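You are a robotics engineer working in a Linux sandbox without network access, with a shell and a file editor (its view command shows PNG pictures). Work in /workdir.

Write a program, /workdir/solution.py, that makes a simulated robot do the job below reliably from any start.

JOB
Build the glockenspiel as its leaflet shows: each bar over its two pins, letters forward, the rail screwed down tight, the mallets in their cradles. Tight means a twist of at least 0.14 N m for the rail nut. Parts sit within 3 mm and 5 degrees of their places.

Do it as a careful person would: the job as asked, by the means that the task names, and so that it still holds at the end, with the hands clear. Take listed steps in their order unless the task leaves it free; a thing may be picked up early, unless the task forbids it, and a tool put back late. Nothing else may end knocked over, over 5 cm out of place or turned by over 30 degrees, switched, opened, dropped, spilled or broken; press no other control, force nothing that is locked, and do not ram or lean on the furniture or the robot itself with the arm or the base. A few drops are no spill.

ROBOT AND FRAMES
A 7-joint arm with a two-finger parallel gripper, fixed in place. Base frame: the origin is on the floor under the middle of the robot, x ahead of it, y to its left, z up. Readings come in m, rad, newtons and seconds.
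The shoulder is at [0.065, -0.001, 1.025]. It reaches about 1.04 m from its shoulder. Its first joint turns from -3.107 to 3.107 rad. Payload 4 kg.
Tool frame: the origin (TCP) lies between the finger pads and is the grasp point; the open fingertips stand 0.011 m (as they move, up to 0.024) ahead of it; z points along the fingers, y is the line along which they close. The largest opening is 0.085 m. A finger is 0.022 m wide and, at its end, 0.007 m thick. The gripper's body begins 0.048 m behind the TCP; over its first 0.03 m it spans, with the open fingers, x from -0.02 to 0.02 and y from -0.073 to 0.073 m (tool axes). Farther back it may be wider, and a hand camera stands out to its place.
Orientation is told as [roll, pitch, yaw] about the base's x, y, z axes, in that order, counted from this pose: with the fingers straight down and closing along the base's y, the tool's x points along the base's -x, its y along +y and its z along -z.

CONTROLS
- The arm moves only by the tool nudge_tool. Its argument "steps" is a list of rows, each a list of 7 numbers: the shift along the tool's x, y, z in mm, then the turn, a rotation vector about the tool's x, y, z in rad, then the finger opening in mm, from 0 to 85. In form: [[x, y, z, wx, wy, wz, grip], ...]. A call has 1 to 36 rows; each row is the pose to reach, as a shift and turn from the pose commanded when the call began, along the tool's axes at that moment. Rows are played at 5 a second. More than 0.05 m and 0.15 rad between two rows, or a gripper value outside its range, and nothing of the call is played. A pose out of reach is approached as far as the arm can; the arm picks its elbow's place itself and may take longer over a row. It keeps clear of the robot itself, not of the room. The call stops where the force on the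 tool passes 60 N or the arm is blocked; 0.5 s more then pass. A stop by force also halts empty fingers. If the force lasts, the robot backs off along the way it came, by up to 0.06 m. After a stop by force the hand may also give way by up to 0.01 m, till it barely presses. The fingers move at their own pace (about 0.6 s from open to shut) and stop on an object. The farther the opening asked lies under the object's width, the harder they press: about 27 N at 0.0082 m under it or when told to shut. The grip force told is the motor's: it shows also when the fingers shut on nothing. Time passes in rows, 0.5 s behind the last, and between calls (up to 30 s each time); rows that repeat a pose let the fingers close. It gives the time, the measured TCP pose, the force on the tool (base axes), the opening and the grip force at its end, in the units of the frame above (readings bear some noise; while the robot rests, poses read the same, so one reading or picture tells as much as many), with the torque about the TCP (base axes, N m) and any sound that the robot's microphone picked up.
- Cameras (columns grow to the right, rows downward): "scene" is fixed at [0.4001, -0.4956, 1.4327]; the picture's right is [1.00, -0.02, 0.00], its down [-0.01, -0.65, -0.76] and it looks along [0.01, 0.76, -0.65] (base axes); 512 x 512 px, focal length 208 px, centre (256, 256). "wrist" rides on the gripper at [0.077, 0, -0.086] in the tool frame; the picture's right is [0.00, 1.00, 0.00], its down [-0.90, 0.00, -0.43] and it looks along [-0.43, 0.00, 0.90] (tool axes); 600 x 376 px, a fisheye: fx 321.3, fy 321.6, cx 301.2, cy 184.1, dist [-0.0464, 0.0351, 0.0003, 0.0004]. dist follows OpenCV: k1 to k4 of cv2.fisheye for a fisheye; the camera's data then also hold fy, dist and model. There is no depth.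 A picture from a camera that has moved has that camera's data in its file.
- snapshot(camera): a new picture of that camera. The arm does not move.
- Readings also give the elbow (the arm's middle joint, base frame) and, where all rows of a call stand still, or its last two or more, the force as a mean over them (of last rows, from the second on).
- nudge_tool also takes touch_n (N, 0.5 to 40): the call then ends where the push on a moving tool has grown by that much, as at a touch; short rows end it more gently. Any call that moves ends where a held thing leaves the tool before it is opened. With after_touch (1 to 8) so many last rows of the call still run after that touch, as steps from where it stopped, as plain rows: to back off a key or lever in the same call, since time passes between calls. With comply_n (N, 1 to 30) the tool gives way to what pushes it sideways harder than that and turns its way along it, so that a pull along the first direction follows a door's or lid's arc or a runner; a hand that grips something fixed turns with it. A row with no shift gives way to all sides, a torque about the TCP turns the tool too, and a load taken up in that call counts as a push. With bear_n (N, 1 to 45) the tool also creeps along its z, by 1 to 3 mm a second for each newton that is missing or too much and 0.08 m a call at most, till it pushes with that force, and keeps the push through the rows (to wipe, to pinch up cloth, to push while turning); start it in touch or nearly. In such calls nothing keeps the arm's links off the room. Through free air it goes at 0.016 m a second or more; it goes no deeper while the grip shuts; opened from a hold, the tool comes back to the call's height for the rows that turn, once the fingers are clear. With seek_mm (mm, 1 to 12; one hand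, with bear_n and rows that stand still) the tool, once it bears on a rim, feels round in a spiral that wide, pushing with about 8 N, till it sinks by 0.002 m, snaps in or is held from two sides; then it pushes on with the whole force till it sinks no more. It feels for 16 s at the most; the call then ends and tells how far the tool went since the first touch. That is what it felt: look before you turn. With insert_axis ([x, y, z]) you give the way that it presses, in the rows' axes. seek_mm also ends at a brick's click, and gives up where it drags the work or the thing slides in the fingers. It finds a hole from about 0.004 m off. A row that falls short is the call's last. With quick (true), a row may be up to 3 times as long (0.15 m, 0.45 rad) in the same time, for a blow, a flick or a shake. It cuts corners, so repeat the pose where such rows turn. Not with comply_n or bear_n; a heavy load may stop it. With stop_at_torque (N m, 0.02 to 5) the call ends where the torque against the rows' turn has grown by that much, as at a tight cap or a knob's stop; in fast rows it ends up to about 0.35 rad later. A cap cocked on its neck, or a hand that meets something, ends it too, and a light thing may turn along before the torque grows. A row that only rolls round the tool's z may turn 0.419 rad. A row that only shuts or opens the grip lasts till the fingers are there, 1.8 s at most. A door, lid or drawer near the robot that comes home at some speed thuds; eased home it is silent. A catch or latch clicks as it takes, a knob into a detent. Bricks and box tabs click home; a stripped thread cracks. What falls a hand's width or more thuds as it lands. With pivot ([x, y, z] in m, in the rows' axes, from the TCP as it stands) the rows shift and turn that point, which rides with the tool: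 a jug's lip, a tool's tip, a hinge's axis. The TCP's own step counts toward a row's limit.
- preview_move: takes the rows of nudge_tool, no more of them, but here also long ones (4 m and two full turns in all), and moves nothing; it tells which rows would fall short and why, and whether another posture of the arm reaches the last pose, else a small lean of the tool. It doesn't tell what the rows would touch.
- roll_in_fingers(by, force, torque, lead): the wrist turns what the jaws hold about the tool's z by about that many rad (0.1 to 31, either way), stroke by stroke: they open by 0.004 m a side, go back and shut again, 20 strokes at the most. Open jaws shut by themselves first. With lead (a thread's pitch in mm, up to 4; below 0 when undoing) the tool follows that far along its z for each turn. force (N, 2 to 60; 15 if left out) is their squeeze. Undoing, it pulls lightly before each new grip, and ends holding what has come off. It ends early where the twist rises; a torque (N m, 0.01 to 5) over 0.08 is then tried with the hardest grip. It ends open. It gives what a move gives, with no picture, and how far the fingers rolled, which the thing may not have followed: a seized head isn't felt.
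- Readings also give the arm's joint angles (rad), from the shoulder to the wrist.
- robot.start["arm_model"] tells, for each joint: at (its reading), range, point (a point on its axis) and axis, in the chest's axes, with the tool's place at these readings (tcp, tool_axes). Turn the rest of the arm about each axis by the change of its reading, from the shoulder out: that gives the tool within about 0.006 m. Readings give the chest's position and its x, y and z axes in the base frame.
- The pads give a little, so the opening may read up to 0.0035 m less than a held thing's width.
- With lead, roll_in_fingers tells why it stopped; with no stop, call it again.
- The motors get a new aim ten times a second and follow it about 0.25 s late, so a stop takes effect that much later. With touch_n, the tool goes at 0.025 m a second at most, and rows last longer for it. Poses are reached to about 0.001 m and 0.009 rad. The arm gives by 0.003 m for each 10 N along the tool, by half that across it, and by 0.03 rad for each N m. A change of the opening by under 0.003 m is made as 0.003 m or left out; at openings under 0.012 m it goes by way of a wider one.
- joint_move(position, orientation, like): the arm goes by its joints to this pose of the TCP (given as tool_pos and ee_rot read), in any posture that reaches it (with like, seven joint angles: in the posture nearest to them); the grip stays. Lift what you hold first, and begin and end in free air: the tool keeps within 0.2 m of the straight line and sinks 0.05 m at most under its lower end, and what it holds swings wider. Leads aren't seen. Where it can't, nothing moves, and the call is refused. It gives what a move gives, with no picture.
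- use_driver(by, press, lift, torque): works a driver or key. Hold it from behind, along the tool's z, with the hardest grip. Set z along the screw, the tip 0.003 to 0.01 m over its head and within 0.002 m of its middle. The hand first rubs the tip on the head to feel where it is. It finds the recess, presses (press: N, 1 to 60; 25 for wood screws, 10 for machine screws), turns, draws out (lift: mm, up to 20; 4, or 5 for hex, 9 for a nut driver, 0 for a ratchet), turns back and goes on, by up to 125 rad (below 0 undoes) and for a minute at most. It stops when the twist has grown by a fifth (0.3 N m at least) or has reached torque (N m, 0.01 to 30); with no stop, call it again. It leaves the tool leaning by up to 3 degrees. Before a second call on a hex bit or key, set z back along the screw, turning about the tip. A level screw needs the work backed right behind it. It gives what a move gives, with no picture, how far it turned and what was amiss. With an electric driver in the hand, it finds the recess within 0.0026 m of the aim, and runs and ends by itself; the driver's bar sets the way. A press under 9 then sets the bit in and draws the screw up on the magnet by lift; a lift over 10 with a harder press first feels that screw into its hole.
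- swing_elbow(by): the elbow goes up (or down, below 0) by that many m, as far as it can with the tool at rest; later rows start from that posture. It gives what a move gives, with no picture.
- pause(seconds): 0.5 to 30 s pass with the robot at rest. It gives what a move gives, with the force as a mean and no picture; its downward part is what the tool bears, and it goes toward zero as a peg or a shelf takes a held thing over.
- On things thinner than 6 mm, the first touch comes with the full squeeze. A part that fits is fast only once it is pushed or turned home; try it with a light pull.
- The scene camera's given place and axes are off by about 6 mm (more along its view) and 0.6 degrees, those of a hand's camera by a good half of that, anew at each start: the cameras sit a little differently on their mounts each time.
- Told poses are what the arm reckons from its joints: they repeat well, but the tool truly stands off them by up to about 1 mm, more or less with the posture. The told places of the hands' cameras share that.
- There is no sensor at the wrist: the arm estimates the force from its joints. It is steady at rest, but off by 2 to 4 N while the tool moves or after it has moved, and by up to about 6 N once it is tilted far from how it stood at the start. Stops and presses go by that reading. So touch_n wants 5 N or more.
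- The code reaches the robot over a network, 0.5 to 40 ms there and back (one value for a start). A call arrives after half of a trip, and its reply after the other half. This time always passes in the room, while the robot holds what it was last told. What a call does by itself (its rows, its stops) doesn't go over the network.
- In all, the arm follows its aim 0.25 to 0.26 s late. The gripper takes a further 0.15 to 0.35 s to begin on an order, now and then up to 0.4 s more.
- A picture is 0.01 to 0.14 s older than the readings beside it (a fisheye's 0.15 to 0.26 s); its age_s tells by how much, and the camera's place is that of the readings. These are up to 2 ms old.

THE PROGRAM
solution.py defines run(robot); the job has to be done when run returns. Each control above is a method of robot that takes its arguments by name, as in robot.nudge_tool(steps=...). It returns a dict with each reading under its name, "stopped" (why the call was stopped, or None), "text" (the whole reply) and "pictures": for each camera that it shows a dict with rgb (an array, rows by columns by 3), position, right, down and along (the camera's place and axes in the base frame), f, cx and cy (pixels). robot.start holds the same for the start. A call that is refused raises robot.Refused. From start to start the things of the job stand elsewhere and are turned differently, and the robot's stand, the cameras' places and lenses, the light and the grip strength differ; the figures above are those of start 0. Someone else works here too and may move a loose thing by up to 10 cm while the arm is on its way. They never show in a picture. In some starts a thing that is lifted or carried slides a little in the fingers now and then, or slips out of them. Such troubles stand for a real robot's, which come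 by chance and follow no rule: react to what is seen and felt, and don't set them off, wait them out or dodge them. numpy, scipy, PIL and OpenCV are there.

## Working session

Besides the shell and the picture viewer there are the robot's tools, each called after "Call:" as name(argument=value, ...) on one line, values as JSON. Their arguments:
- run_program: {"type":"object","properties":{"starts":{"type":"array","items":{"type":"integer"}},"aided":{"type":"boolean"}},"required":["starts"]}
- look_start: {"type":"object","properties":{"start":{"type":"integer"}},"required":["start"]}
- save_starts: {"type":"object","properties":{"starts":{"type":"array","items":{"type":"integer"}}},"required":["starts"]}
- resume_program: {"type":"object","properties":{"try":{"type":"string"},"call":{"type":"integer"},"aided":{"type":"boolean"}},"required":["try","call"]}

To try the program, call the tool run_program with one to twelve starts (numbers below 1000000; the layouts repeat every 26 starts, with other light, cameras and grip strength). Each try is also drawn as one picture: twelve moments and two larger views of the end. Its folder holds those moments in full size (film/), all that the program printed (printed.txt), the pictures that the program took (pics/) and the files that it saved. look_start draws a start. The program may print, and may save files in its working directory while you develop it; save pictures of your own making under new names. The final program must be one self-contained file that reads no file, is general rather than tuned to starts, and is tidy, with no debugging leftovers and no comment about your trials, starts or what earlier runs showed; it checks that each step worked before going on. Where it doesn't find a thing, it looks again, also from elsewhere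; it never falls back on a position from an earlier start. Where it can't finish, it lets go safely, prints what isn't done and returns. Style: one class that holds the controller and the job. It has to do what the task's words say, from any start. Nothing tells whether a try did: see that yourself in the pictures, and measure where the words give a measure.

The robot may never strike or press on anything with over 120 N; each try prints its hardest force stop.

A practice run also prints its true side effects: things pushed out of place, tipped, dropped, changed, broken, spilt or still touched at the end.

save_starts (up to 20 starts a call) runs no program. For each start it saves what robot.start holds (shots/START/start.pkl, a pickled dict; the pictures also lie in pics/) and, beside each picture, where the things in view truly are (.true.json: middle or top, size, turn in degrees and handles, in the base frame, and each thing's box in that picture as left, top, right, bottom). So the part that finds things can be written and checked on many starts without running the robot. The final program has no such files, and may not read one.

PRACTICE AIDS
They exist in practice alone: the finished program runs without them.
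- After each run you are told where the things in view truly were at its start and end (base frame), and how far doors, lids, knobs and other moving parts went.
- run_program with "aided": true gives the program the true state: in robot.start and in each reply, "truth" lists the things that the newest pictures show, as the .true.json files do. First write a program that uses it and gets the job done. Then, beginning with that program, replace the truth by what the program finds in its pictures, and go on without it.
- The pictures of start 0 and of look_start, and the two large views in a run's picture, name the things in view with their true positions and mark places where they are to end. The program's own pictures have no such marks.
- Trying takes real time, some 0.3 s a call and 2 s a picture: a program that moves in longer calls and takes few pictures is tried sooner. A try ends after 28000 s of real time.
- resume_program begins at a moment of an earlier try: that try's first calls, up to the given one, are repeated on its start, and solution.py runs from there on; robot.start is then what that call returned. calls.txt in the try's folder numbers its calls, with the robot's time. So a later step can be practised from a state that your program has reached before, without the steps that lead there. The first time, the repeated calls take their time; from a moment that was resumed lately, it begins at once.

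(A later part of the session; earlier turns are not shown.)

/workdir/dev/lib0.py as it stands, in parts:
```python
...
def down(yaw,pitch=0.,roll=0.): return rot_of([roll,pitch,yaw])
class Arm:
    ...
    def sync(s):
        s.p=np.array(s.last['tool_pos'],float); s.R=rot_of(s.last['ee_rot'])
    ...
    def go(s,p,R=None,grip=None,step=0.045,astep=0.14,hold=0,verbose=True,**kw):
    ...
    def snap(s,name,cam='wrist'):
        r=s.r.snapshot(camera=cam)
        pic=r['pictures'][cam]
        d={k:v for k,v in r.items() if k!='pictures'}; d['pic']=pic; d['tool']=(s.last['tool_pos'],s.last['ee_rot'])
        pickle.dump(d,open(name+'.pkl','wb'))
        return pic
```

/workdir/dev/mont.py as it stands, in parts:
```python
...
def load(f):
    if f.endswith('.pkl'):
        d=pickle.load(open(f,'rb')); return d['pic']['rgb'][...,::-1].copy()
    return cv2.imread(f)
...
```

View /workdir/v/a.png

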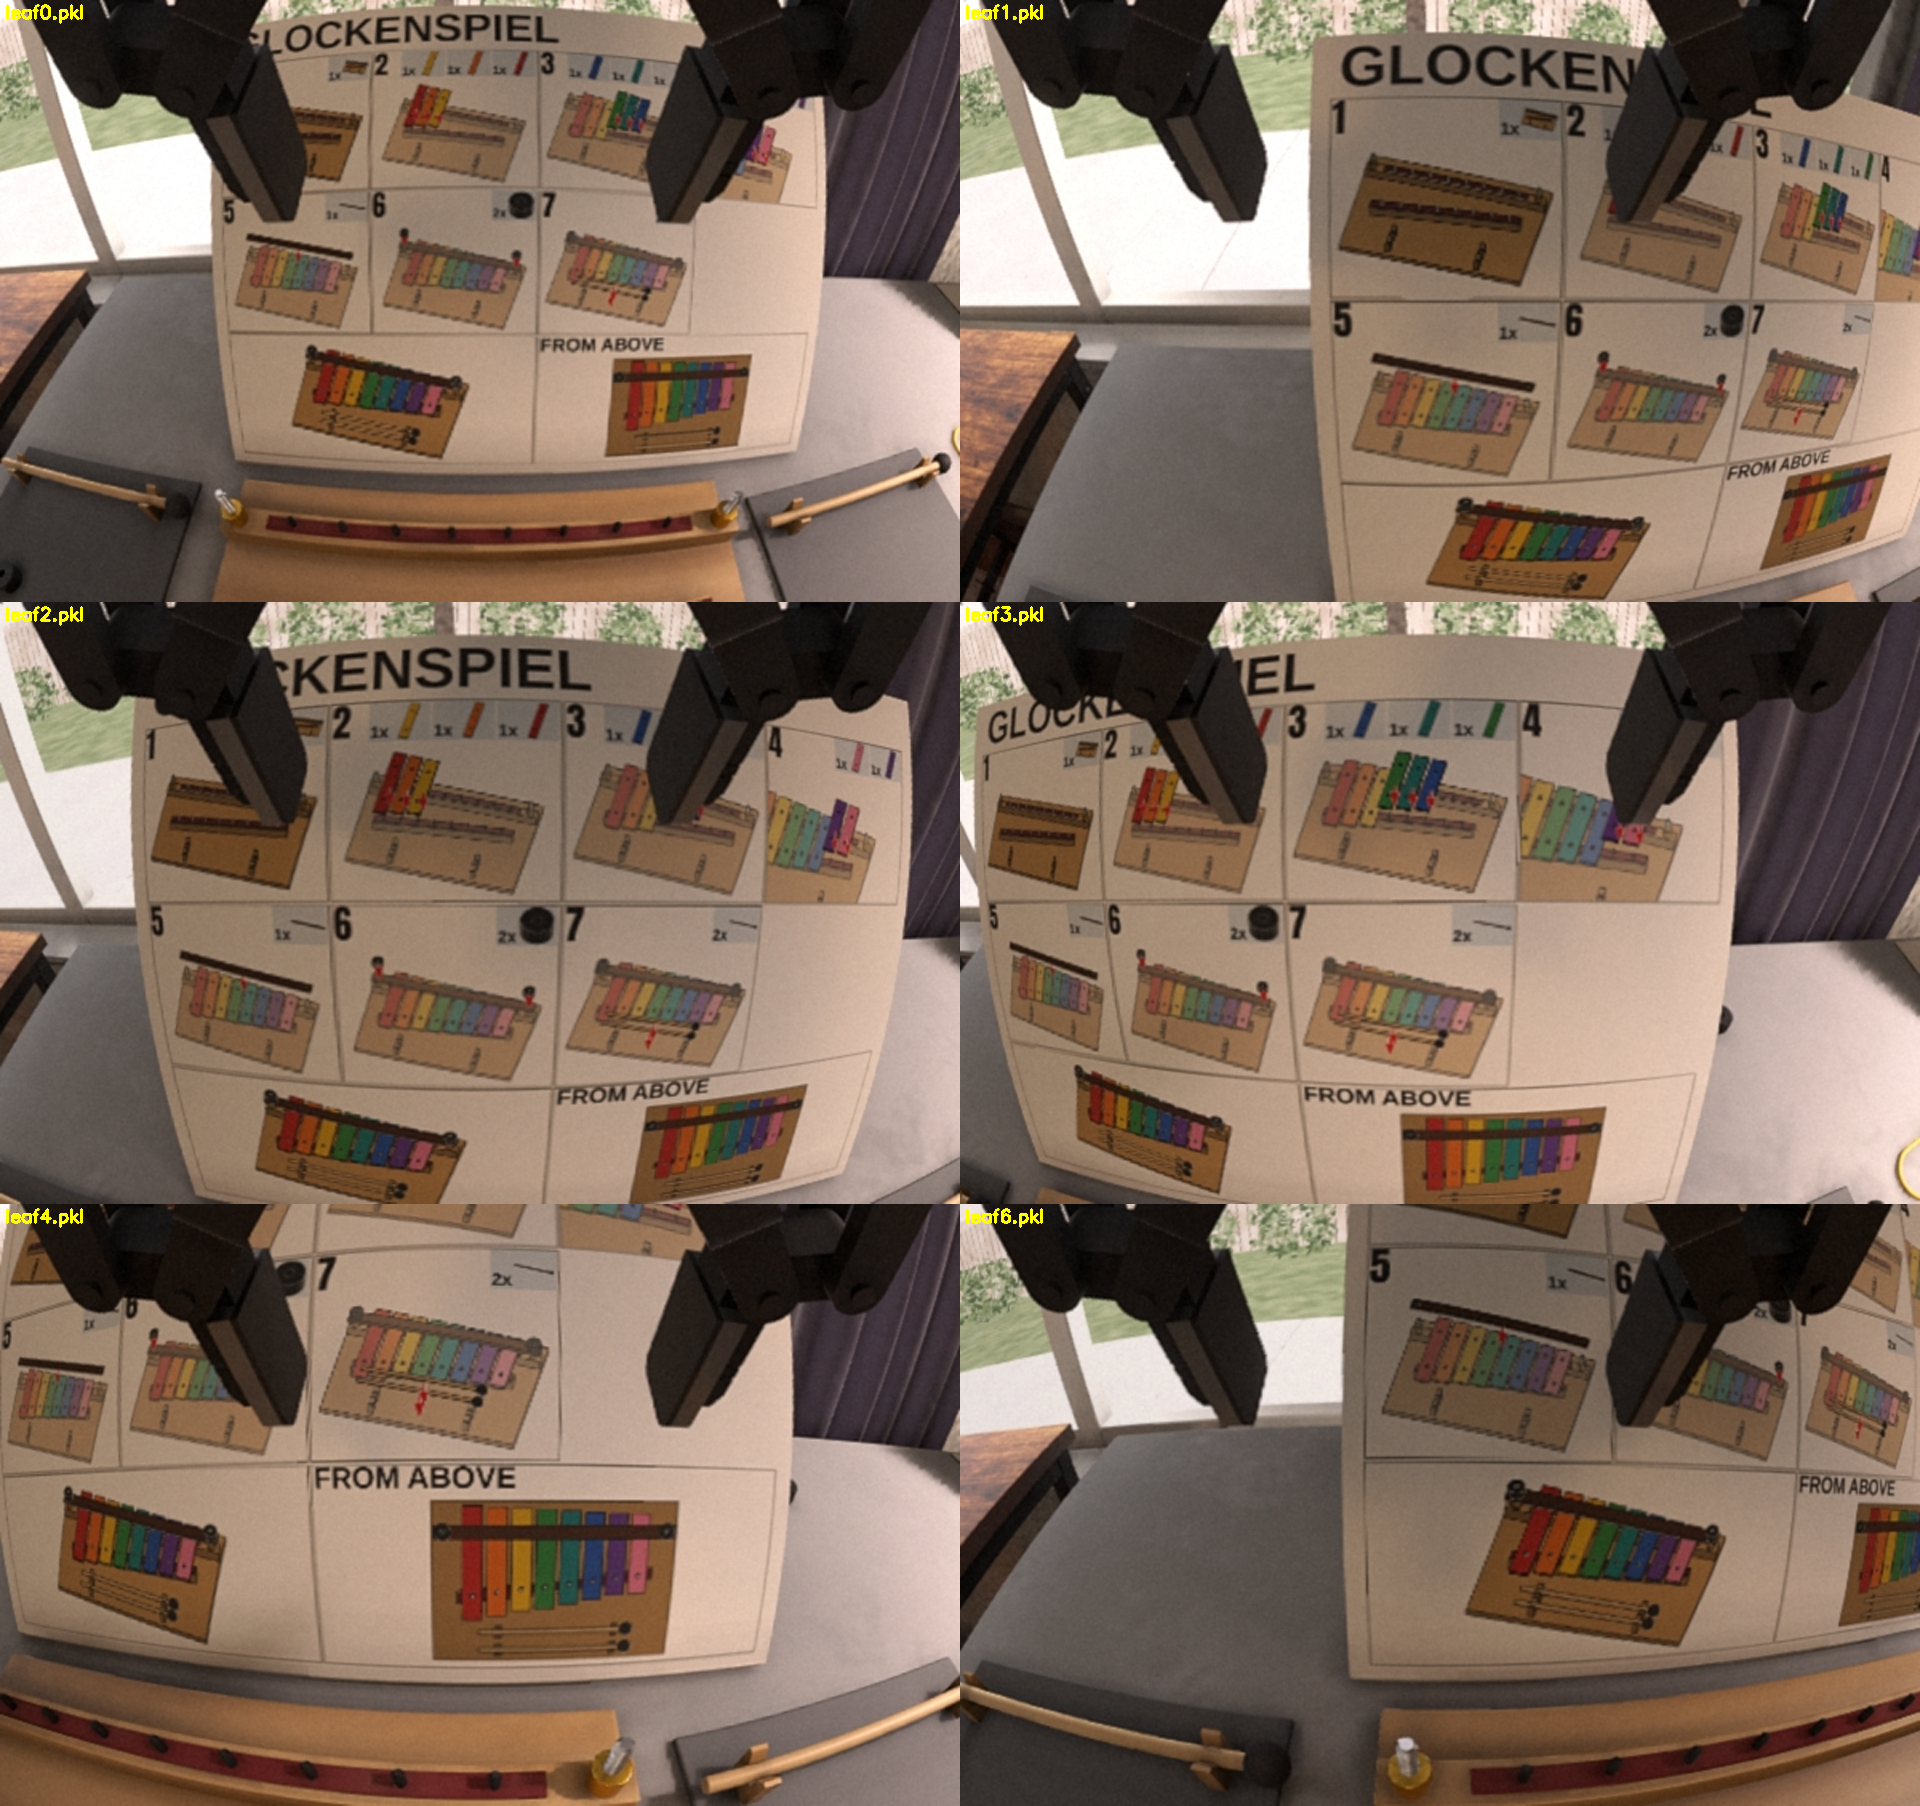

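View /workdir/v/b.png

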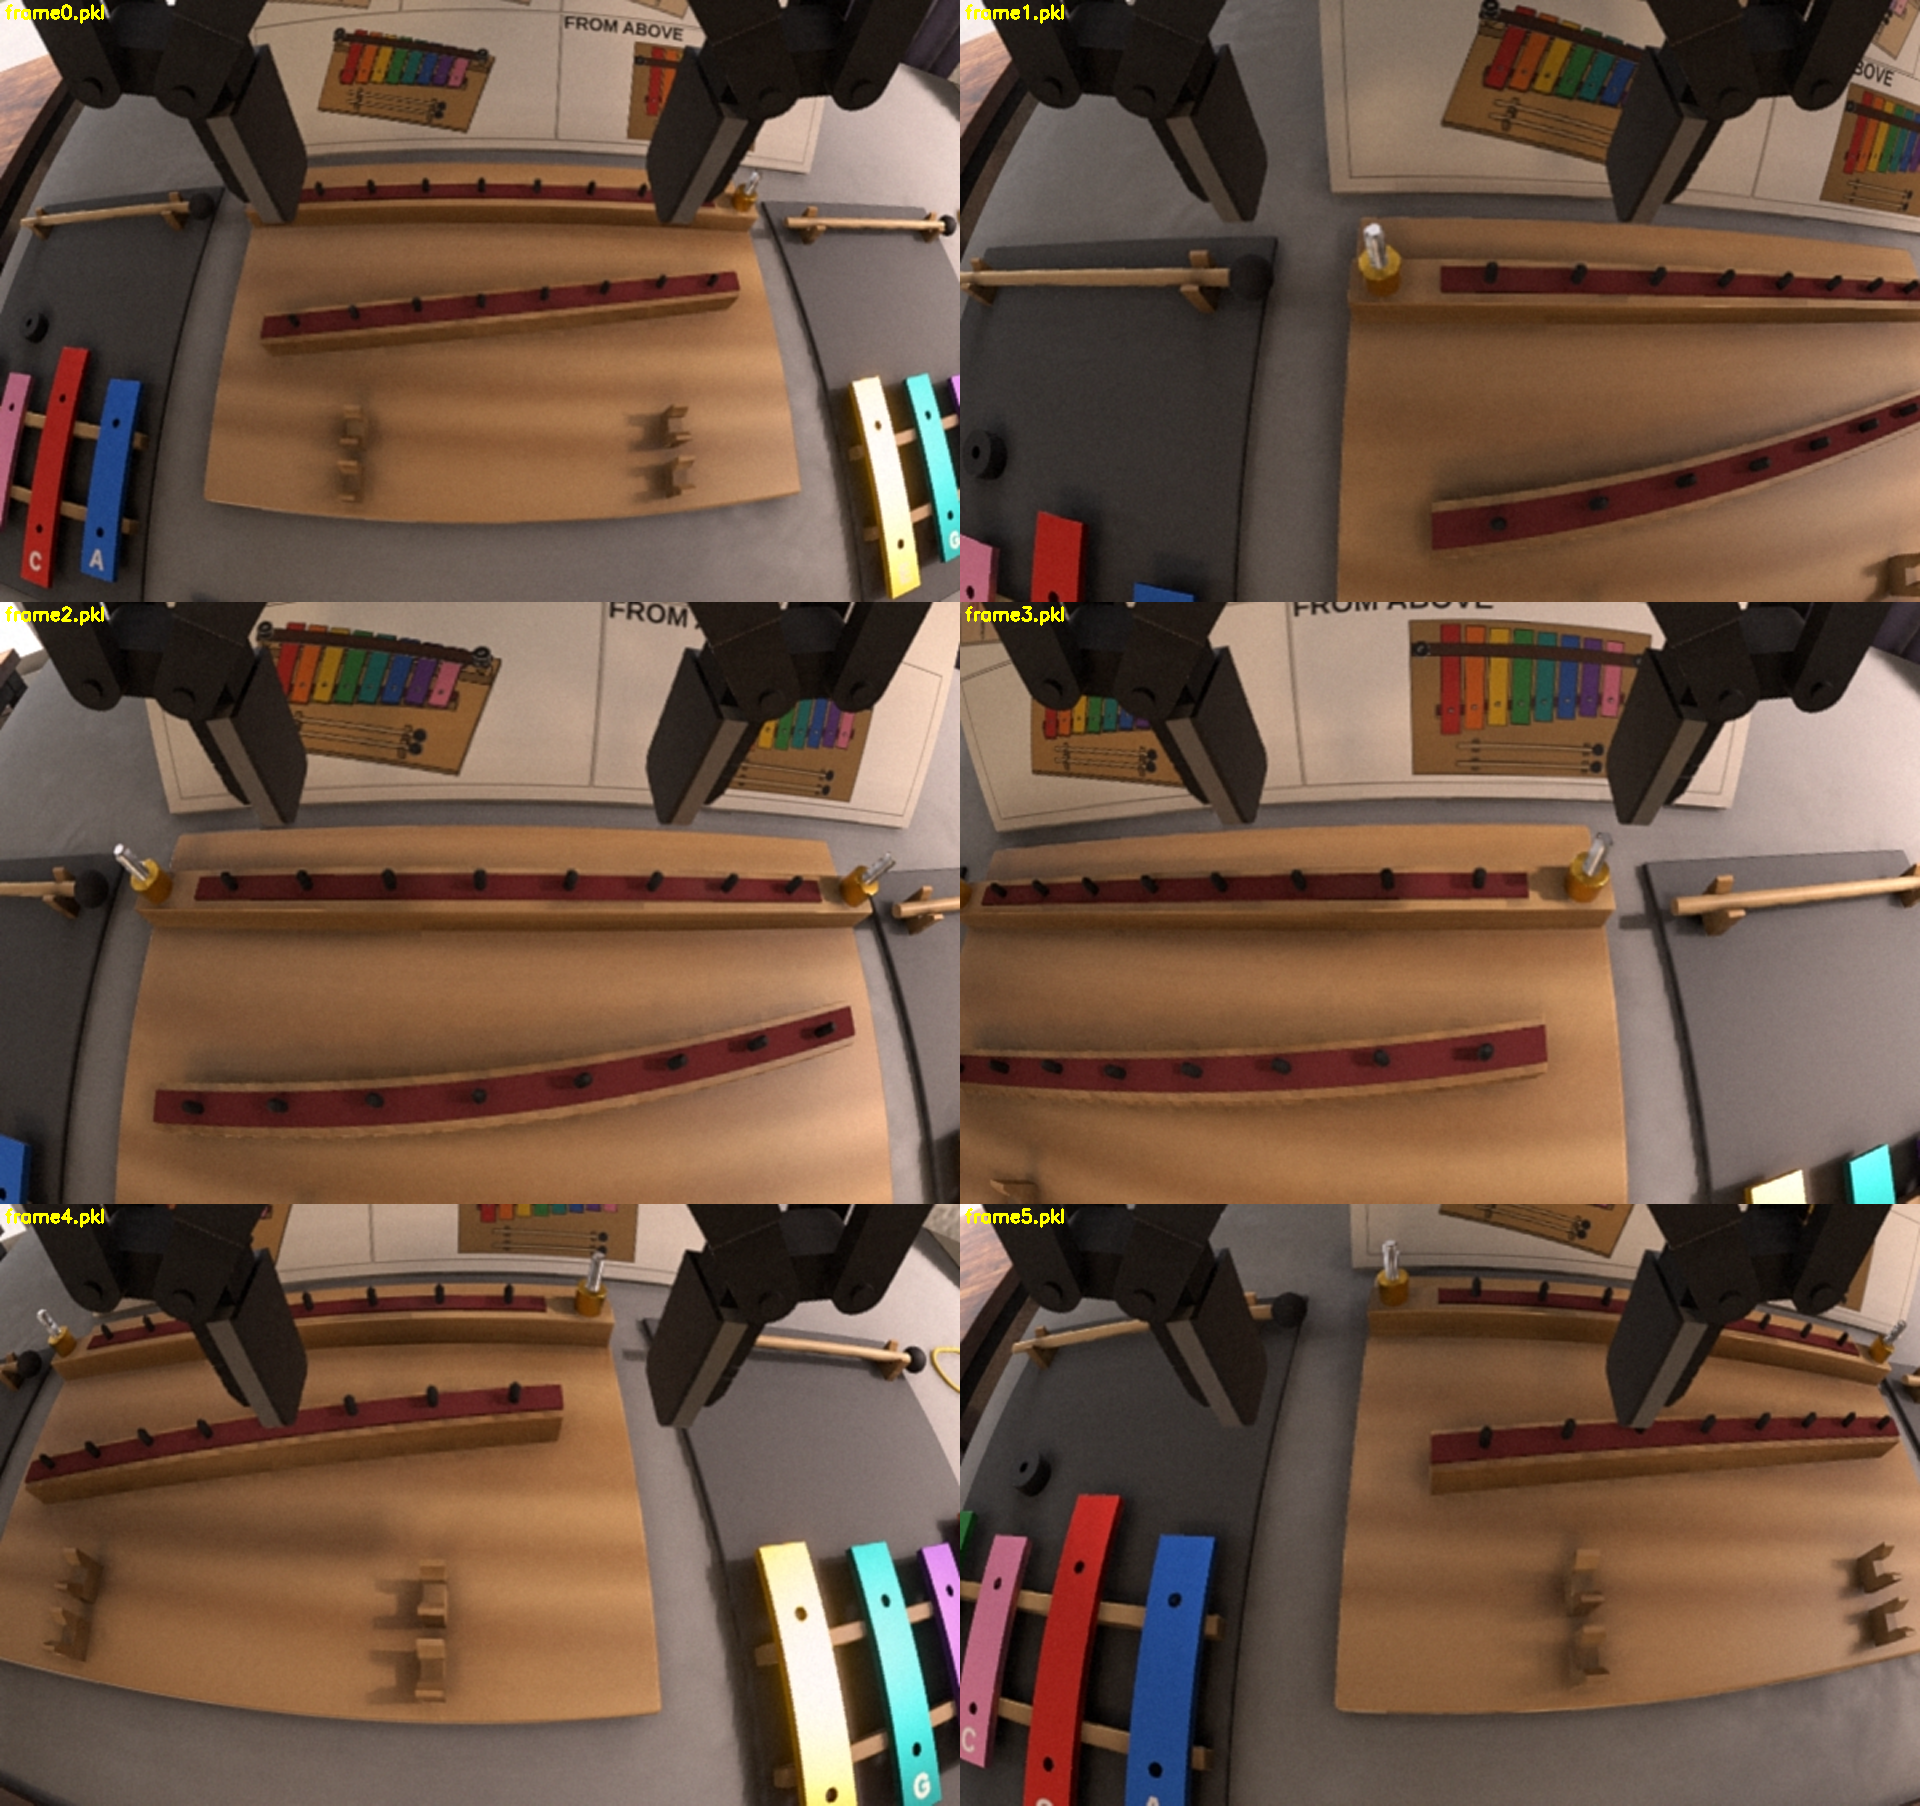

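View /workdir/v/c.png

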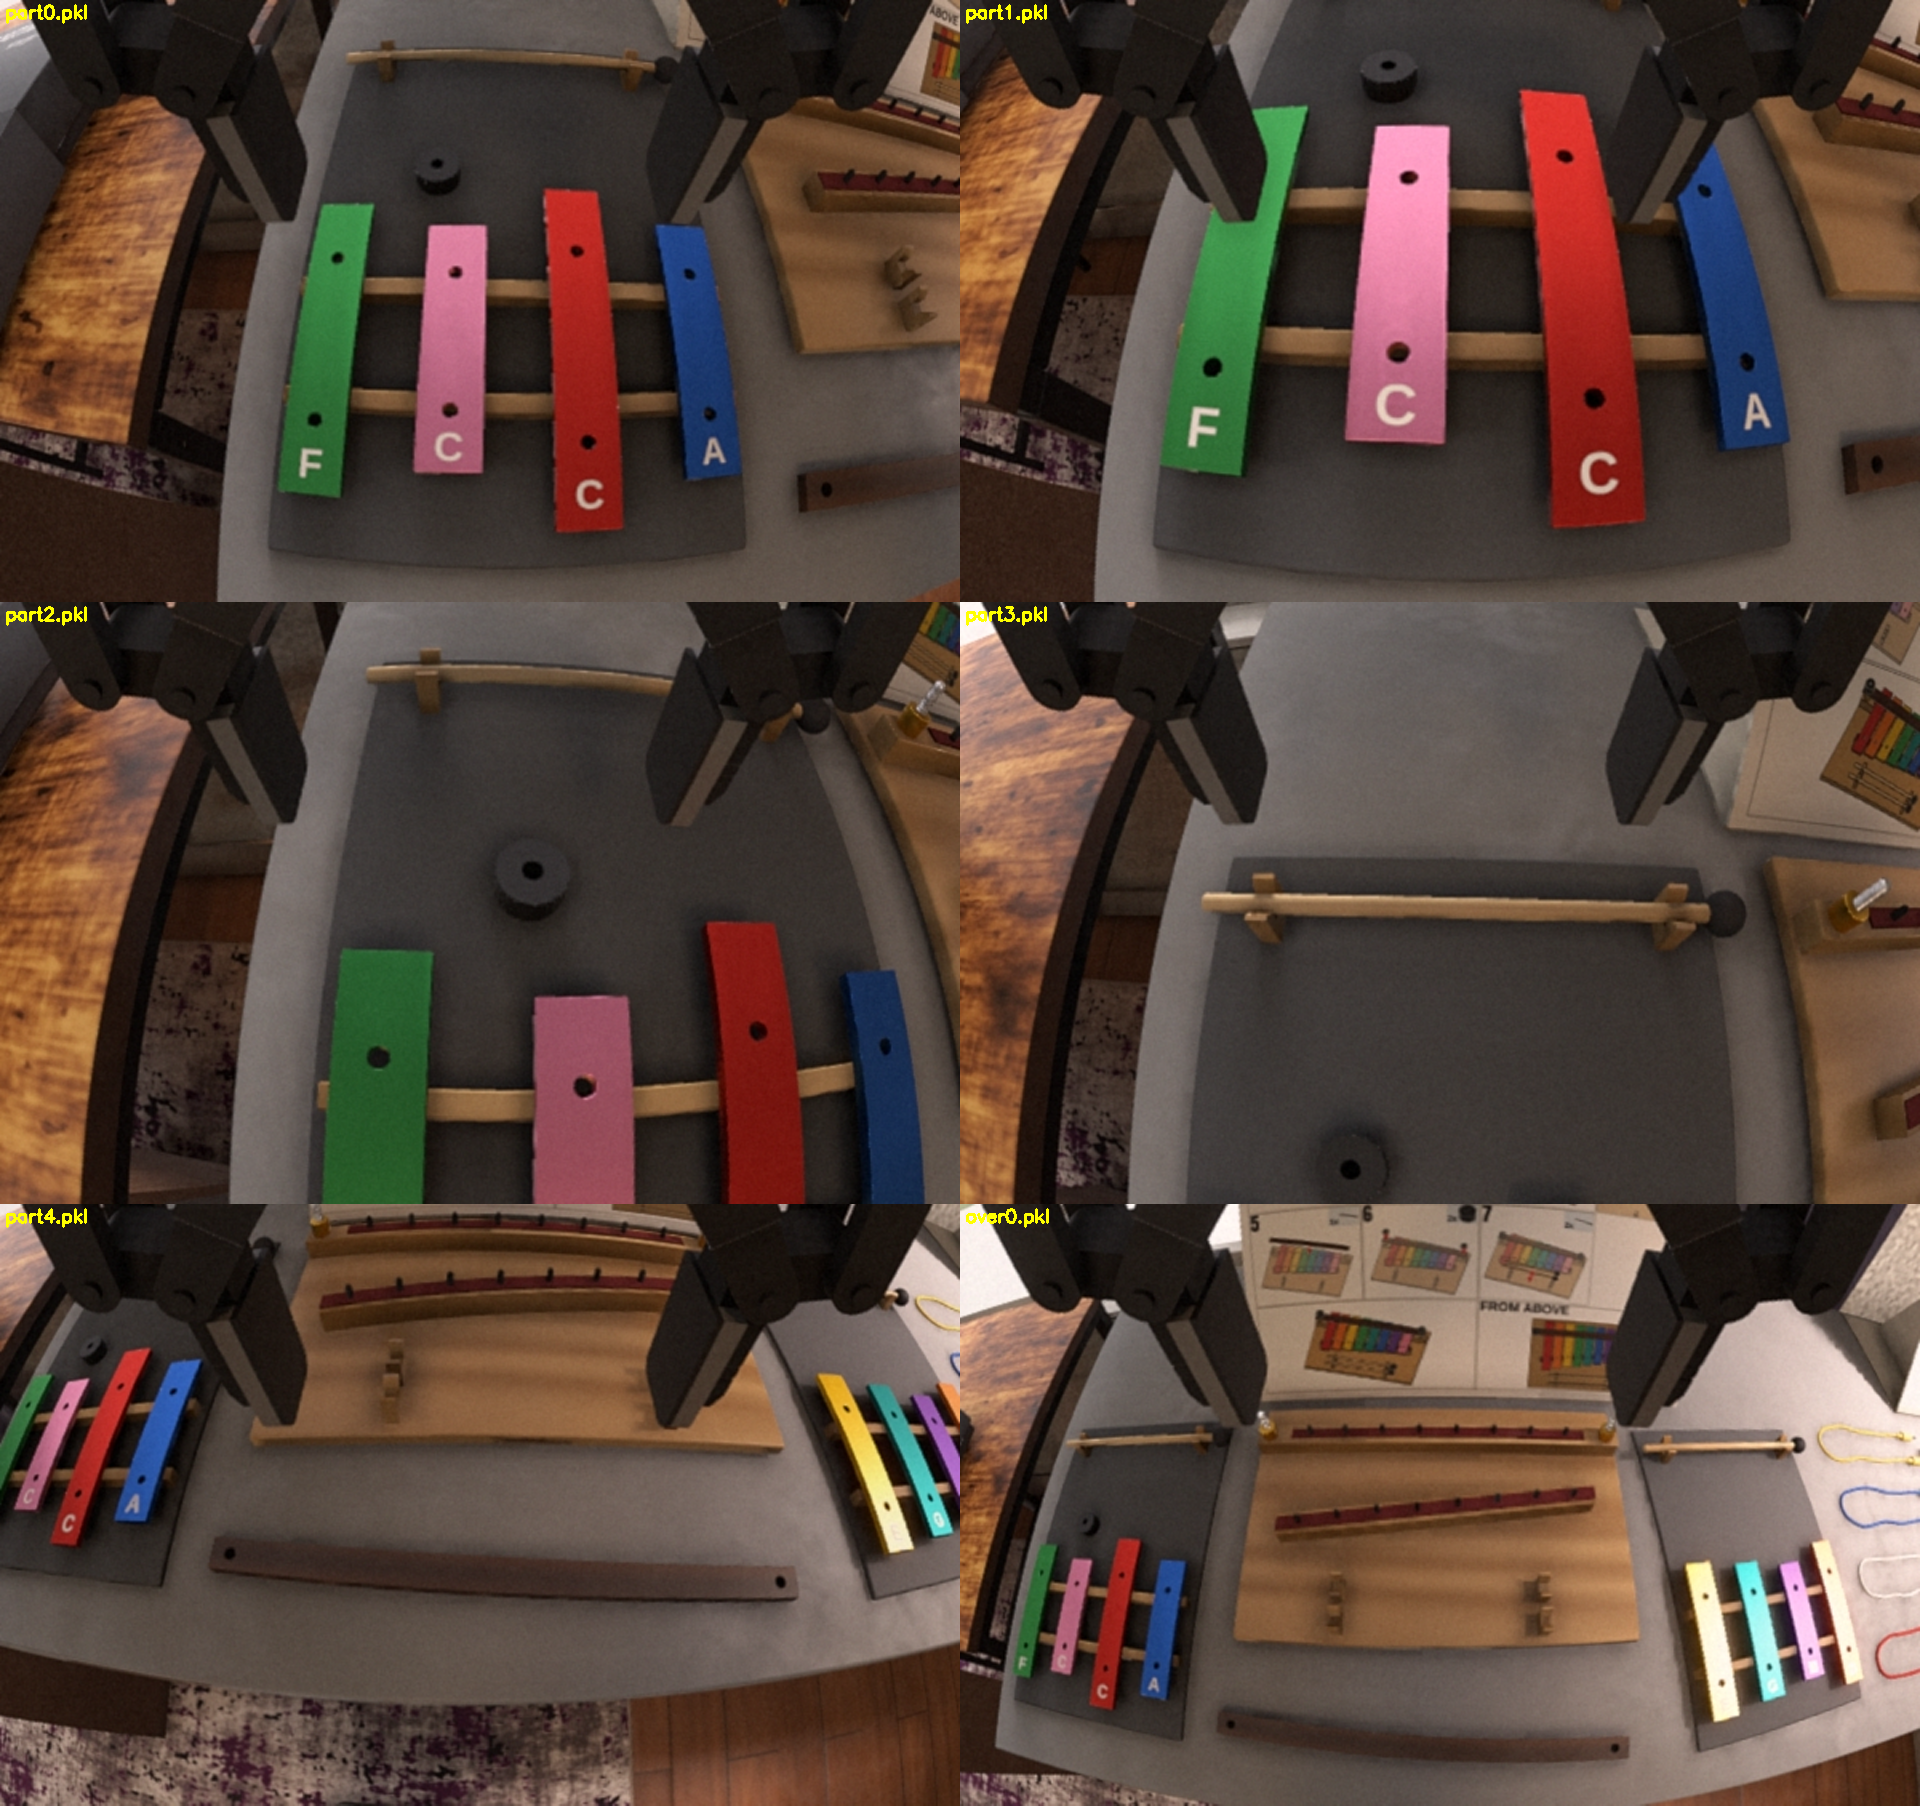

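View /workdir/runs/004_start0/film.png

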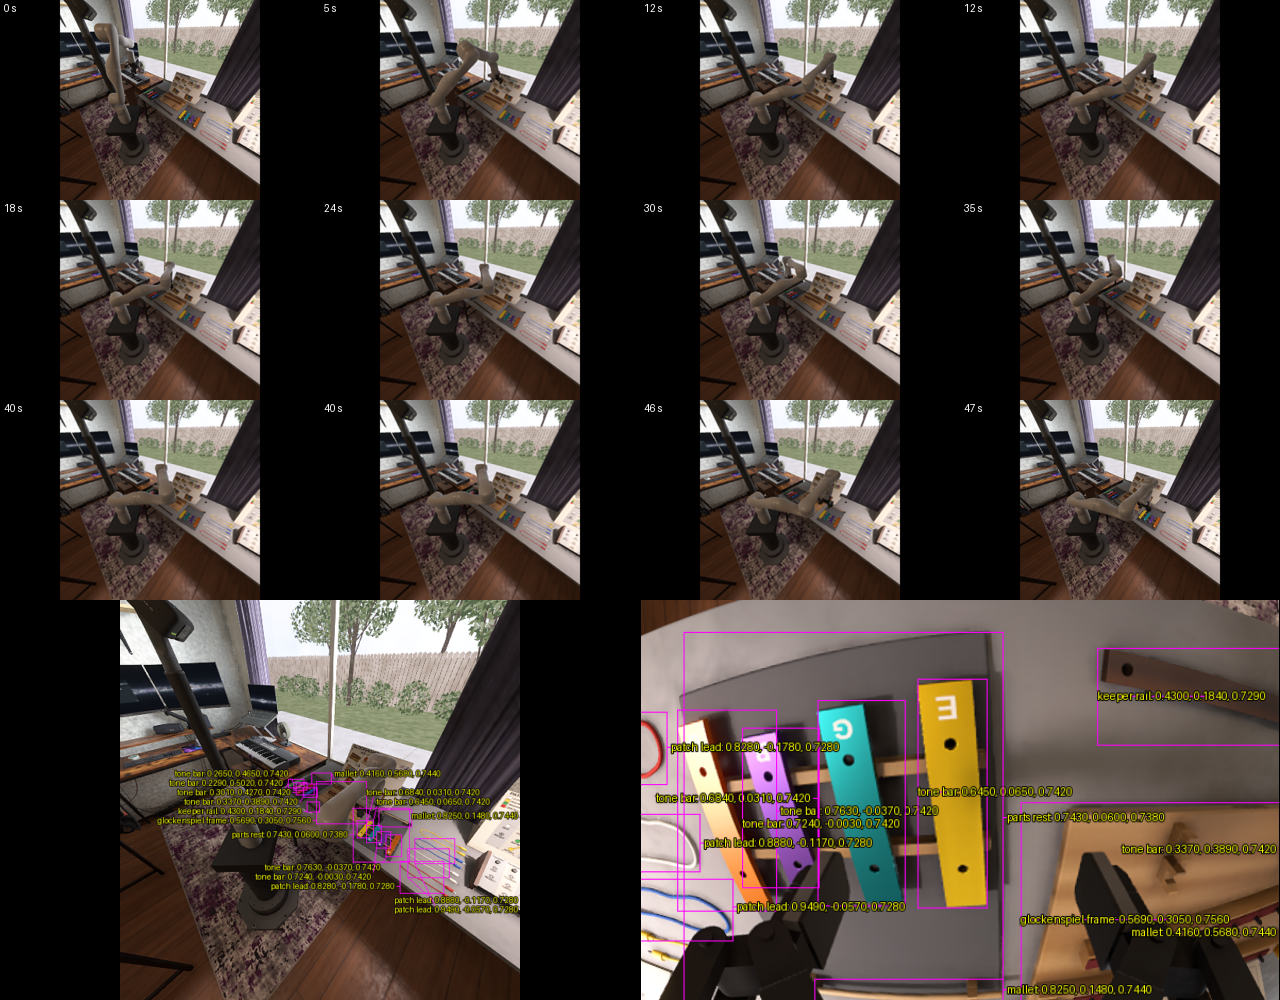

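```bash
cd /workdir && cat > dev/truths.py <<'EOF'
import json,numpy as np
def truth(s):
    T={}
    for c in ['scene','wrist']:
        for t in json.load(open(f'/workdir/shots/{s}/pics/000_{c}.true.json'))['things']:
            T[(t['name'],tuple(t['centre']))]=t
    return list(T.values())
if __name__=='__main__':
  for s in range(26):
    T=truth(s); F=[t for t in T if t['name']=='glockenspiel frame'][0]
    y=np.radians(F['yaw']); u=np.array([np.cos(y),np.sin(y)]); f=np.array([-u[1],u[0]]); c=np.array(F['centre'][:2])
    d=lambda p: round(float(np.hypot(p[0]-0.06,p[1])),3)
    loc=lambda p: (round(float((np.array(p[:2])-c)@u),3),round(float((np.array(p[:2])-c)@f),3))
    print(s,'studs',d(c-0.15*u+0.075*f),d(c+0.15*u+0.075*f),'bars',max(d(t['centre']) for t in T if t['name']=='tone bar'),'mal',[d(t['centre']) for t in T if t['name']=='mallet'],'nuts',[(d(t['centre']),loc(t['centre'])) for t in T if t['name']=='rail nut'],[loc(t['centre']) for t in T if 'leaf' in t['name']])
EOF
python3 dev/truths.py
cat dev/lib0.py > solution.py && cat >> solution.py <<'EOF'
def run(robot):
    a=Arm(robot)
    y=np.radians(45); f=np.array([np.cos(y),np.sin(y),0]); u=np.array([np.sin(y),-np.cos(y),0])
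    c=np.array([0.569,0.305,0.0]); Y=y-np.pi
    r=robot.joint_move(position=list(c+[0,0,1.03]-0.08*f),orientation=[0,0,Y],like=[0.5,0.6,0,1.3,0,1.3,0.3]); a.last=r; a.sync()
    print(r['text'])
    k=0
    def shot(du,df,z,dy=0,pitch=0):
        nonlocal k
        a.go(c+[0,0,z]+df*f+du*u,down(Y+dy,pitch),hold=2); a.snap(f's{k:02d}'); print(k,a.last['joint angles']); k+=1
    shot(0,-0.05,1.03,0,0.44)
    shot(0,0,0.92,0,0.44)
    for du in (-0.12,-0.04,0.04,0.12):
        shot(du,0.03,0.815,0,0.44)
    for du in (0.12,0.04,-0.04,-0.12):
        shot(du,0.04,0.815,0,0.0)
    for du in (-0.08,0.08):
        shot(du,-0.07,0.80,0,0.44)
        shot(du,-0.06,0.80,0,0.0)
    shot(0,0.0,0.86,0,0)
    for dy in (0.8,1.57,-0.8,-1.57):
        shot(0,0.0,0.86,dy,0)
    shot(-0.13,0.05,0.82,-1.57,0);shot(-0.13,-0.06,0.81,-1.57,0)
    shot(0.0,0.0,0.86,0,0)
    shot(0.13,0.05,0.82,1.57,0);shot(0.13,-0.06,0.81,1.57,0)
    shot(0.0,0.0,0.90,0,0.2)
    for g in (60,40,25,10,0):
        a.go(a.p,grip=g,hold=6); a.snap(f'g{g}')
    p0=a.p.copy()
    print('small moves')
    for d in [0.0002]*6+[-0.0002]*6+[0.001]*3+[-0.001]*3+[0.005,-0.005,0,0]:
        r=a.go(a.p+d*u,verbose=False); print(d,np.round([(a.pos-p0)@u*1e3,(a.pos-p0)@f*1e3,(a.pos-p0)[2]*1e3],2),round((a.p-p0)@u*1e3,2),r['ee_rot'],r['ft_force'])
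    for d in [0.0003]*4+[-0.0003]*4+[0.005,-0.005,0,0]:
        r=a.go(a.p+d*f,verbose=False); print(d,np.round([(a.pos-p0)@u*1e3,(a.pos-p0)@f*1e3,(a.pos-p0)[2]*1e3],2),round((a.p-p0)@f*1e3,2),r['ee_rot'],r['ft_force'])
    print(r['text'])
    print(robot.preview_move(steps=[[300,0,0,0,0,0,0]])['text'])
EOF
```

```text
0 studs 0.651 0.714 bars 0.704 mal [0.67, 0.779] nuts [(0.598, (-0.338, -0.01))] []
1 studs 0.693 0.729 bars 0.71 mal [0.74, 0.822] nuts [(0.417, (-0.11, -0.199)), (0.5, (0.053, -0.135))] []
2 studs 0.609 0.618 bars 0.587 mal [0.641, 0.683] nuts [(0.598, (-0.378, -0.041)), (0.353, (0.115, -0.193))] [(-0.034, 0.258)]
3 studs 0.758 0.771 bars 0.73 mal [0.793, 0.829] nuts [(0.734, (-0.348, -0.011)), (0.497, (0.11, -0.198))] []
4 studs 0.632 0.702 bars 0.669 mal [0.692, 0.763] nuts [(0.64, (-0.343, 0.056)), (0.48, (0.155, -0.192))] []
5 studs 0.687 0.728 bars 0.756 mal [0.734, 0.862] nuts [(0.725, (-0.395, 0.05)), (0.772, (0.197, 0.104))] []
6 studs 0.663 0.696 bars 0.699 mal [0.678, 0.776] nuts [(0.762, (-0.278, 0.151)), (0.692, (0.242, 0.032))] []
7 studs 0.619 0.712 bars 0.718 mal [0.655, 0.828] nuts [(0.732, (-0.316, 0.182)), (0.452, (0.097, -0.207))] []
8 studs 0.723 0.787 bars 0.776 mal [0.714, 0.863] nuts [(0.551, (-0.412, -0.156))] []
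9 studs 0.646 0.738 bars 0.731 mal [0.658, 0.815] nuts [(0.413, (-0.024, -0.201))] []
10 studs 0.647 0.697 bars 0.686 mal [0.687, 0.789] nuts [(0.424, (-0.144, -0.148)), (0.762, (0.305, 0.066))] [(-0.01, 0.267)]
11 studs 0.67 0.729 bars 0.727 mal [0.68, 0.813] nuts [(0.42, (-0.35, -0.233)), (0.847, (0.259, 0.154))] []
12 studs 0.568 0.698 bars 0.754 mal [0.623, 0.82] nuts [(0.709, (-0.284, 0.229)), (0.836, (0.409, 0.003))] []
13 studs 0.617 0.698 bars 0.728 mal [0.616, 0.769] nuts [(0.682, (-0.315, 0.127)), (0.918, (0.393, 0.178))] [(-0.013, 0.234)]
14 studs 0.639 0.655 bars 0.652 mal [0.709, 0.75] nuts [(0.609, (-0.197, 0.033)), (0.444, (0.215, -0.186))] []
15 studs 0.692 0.756 bars 0.767 mal [0.738, 0.859] nuts [(0.479, (-0.384, -0.196)), (0.755, (0.24, 0.026))] []
16 studs 0.746 0.809 bars 0.795 mal [0.797, 0.886] nuts [(0.706, (-0.241, 0.03)), (0.559, (0.017, -0.142))] []
17 studs 0.628 0.74 bars 0.756 mal [0.636, 0.846] nuts [(0.525, (-0.431, -0.05)), (0.433, (0.018, -0.208))] []
18 studs 0.672 0.725 bars 0.702 mal [0.734, 0.818] nuts [(0.639, (-0.191, 0.038)), (0.796, (0.35, 0.045))] []
19 studs 0.626 0.696 bars 0.674 mal [0.644, 0.755] nuts [(0.367, (-0.022, -0.209)), (0.84, (0.271, 0.173))] [(0.031, 0.231)]
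20 studs 0.692 0.712 bars 0.715 mal [0.71, 0.821] nuts [(0.818, (-0.259, 0.181))] []
21 studs 0.624 0.707 bars 0.773 mal [0.688, 0.867] nuts [(0.576, (-0.195, 0.027)), (0.779, (0.188, 0.137))] []
22 studs 0.636 0.698 bars 0.717 mal [0.642, 0.782] nuts [(0.773, (-0.308, 0.193))] []
23 studs 0.667 0.729 bars 0.736 mal [0.714, 0.826] nuts [(0.679, (-0.333, 0.06)), (0.969, (0.313, 0.262))] [(-0.008, 0.268)]
24 studs 0.786 0.792 bars 0.751 mal [0.763, 0.865] nuts [(0.535, (-0.03, -0.164)), (0.549, (0.236, -0.212))] []
25 studs 0.693 0.725 bars 0.731 mal [0.705, 0.802] nuts [(0.665, (-0.354, -0.01)), (0.881, (0.275, 0.194))] []
```

Call:
run_program(starts=[0])

```text
start 0: the program ran to its end; ended at 90 s after 96 calls; force stops 0; side effects: none; picture: runs/005_start0/film.png
truly, at the start (base frame, m): glockenspiel frame middle [0.569, 0.305, 0.756], turned -45.0 degrees; tone bar middle [0.301, 0.427, 0.742], turned -46.0 degrees; tone bar middle [0.763, -0.037, 0.742], turned -41.0 degrees; tone bar middle [0.645, 0.065, 0.742], turned -41.0 degrees; tone bar middle [0.229, 0.502, 0.742], turned -46.0 degrees; tone bar middle [0.684, 0.031, 0.742], turned -41.0 degrees; tone bar middle [0.337, 0.389, 0.742], turned -46.0 degrees; tone bar middle [0.724, -0.003, 0.742], turned -41.0 degrees; tone bar middle [0.265, 0.465, 0.742], turned -46.0 degrees; keeper rail middle [0.43, 0.184, 0.729], turned -48.0 degrees; mallet middle [0.416, 0.568, 0.744], turned -46.0 degrees; mallet middle [0.825, 0.148, 0.744], turned -41.0 degrees; rail nut middle [0.323, 0.537, 0.736], turned -44.0 degrees; c six piano key middle [0.086, 0.676, 0.794], turned to -0.0 degrees (shut 0.0, open 3.0); b five piano key middle [0.064, 0.684, 0.794], turned to -0.0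 degrees (shut 0.0, open 3.0); a five piano key middle [0.047, 0.702, 0.794], turned to -0.0 degrees (shut 0.0, open 3.0)
truly, at the end (base frame, m): glockenspiel frame middle [0.569, 0.305, 0.756], turned -45.0 degrees; tone bar middle [0.301, 0.427, 0.742], turned -46.0 degrees; tone bar middle [0.763, -0.037, 0.742], turned -41.0 degrees; tone bar middle [0.645, 0.065, 0.742], turned -41.0 degrees; tone bar middle [0.229, 0.502, 0.742], turned -46.0 degrees; tone bar middle [0.684, 0.031, 0.742], turned -41.0 degrees; tone bar middle [0.337, 0.389, 0.742], turned -46.0 degrees; tone bar middle [0.724, -0.003, 0.742], turned -41.0 degrees; tone bar middle [0.265, 0.465, 0.742], turned -46.0 degrees; keeper rail middle [0.43, 0.184, 0.729], turned -48.0 degrees; mallet middle [0.416, 0.568, 0.744], turned -46.0 degrees; mallet middle [0.825, 0.148, 0.744], turned -41.0 degrees; rail nut middle [0.323, 0.537, 0.736], turned -44.0 degrees; glockenspiel leaflet middle [0.751, 0.436, 0.858], turned -45.0 degrees; parts rest middle [0.743, 0.06, 0.738], turned -41.0 degrees; parts rest middle [0.327, 0.487, 0.738], turned -46.0 degrees
truly, parts that move: c six piano key turns from 0 (shut) to 3 (open) degrees: -0 at the start, -0 to -0 on the way, -0 at the end; b five piano key turns from 0 (shut) to 3 (open) degrees: -0 at the start, -0 to -0 on the way, -0 at the end; a five piano key turns from 0 (shut) to 3 (open) degrees: -0 at the start, -0 to -0 on the way, -0 at the end
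8, 0.0, 2.5]
-0.0002 [ 1.34 -0.21  0.2 ] 0.8 [0.002, 0.204, -2.354] [2.9, 0.0, 2.4]
-0.0002 [0.57 0.57 0.2 ] 0.6 [0.002, 0.204, -2.354] [2.2, 0.1, 3.2]
-0.0002 [ 0.   -0.14 -0.2 ] 0.4 [0.002, 0.204, -2.354] [1.9, 1.0, 2.8]
-0.0002 [-0.07 -0.07  0.  ] 0.2 [0.002, 0.204, -2.354] [2.0, 0.9, 2.6]
-0.0002 [ 0.   -0.14  0.  ] 0.0 [0.002, 0.204, -2.354] [1.9, 0.9, 2.6]
0.001 [ 1.48 -0.21  0.2 ] 1.0 [0.002, 0.204, -2.354] [0.8, 1.4, 2.9]
0.001 [ 1.41 -0.28  0.  ] 2.0 [0.002, 0.204, -2.354] [0.8, 1.4, 3.0]
0.001 [ 2.83 -0.42 -0.2 ] 3.0 [0.002, 0.204, -2.354] [1.5, 1.8, 1.8]
-0.001 [ 1.98  0.42 -0.2 ] 2.0 [0.002, 0.204, -2.354] [1.4, 1.6, 1.9]
-0.001 [ 1.34 -0.35 -0.3 ] 1.0 [0.002, 0.204, -2.354] [1.4, 1.0, 2.3]
-0.001 [-0.21 -0.35 -0.2 ] 0.0 [0.002, 0.204, -2.354] [1.5, 0.1, 2.4]
0.005 [ 5.09 -0.28  0.4 ] 5.0 [0.002, 0.204, -2.354] [1.8, 0.7, 1.7]
-0.005 [-0.14 -0.14 -0.1 ] 0.0 [0.002, 0.204, -2.354] [1.5, 0.5, 1.5]
0 [-0.21 -0.07  0.1 ] 0.0 [0.002, 0.204, -2.354] [1.4, 0.4, 1.6]
0 [-0.21 -0.07  0.  ] 0.0 [0.002, 0.204, -2.354] [1.3, 0.3, 1.6]
0.0003 [-0.21 -0.07  0.  ] 0.3 [0.002, 0.204, -2.354] [1.4, 0.5, 1.5]
0.0003 [-0.21 -0.07  0.  ] 0.6 [0.002, 0.204, -2.354] [1.3, 0.4, 1.5]
0.0003 [-0.21  1.06 -0.1 ] 0.9 [0.002, 0.204, -2.354] [1.2, 0.4, 2.3]
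0.0003 [-0.21  1.06 -0.1 ] 1.2 [0.002, 0.204, -2.354] [1.1, 0.4, 2.3]
-0.0003 [-0.21  1.06 -0.1 ] 0.9 [0.002, 0.204, -2.354] [1.2, 0.3, 2.3]
-0.0003 [-0.21  1.06 -0.1 ] 0.6 [0.002, 0.204, -2.354] [1.1, 0.3, 2.2]
-0.0003 [ 0.07 -0.35 -0.3 ] 0.3 [0.002, 0.204, -2.354] [1.5, 0.1, 1.5]
-0.0003 [ 0.   -0.28 -0.2 ] 0.0 [0.002, 0.204, -2.354] [1.3, 0.0, 1.4]
0.005 [-0.07  5.16  0.5 ] 5.0 [0.002, 0.204, -2.354] [1.7, 2.4, 1.8]
-0.005 [-0.14 -0.57 -0.5 ] 0.0 [0.002, 0.204, -2.354] [1.2, -0.6, 3.1]
0 [ 0.   -0.42 -0.2 ] 0.0 [0.002, 0.204, -2.354] [1.2, -0.4, 2.8]
0 [ 0.   -0.42 -0.3 ] 0.0 [0.002, 0.204, -2.354] [1.4, -0.5, 2.8]
time_s: 90.3
tool_pos: [0.5687, 0.3047, 0.8997]
ee_rot: [0.002, 0.204, -2.354]
ft_force: [1.4, -0.5, 2.8]
mean force: [1.21, -0.38, 2.8]
ft_torque: [-0.14, 0.19, -0.05]
width: 0.0
gripper_force: 20.7
joint angles: [0.456, 0.665, -0.093, 1.419, 0.007, 0.86, 0.26]
elbow: [0.2949, 0.1089, 1.3561]
joints allow a turn about the tool's z of: [4.014, -3.491]
chest position: [-0.0002, -0.0, 1.0249]
chest axes: [[1.0, 0.0, 0.0], [0.0, 1.0, 0.0], [0.0, 0.0, 1.0]]
would fall short: row 1 (row 1: joint 4 at its end (1 is at the shoulder); short by 0.121 m and 0.0 rad; no clear posture reaches the last pose from here)
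```

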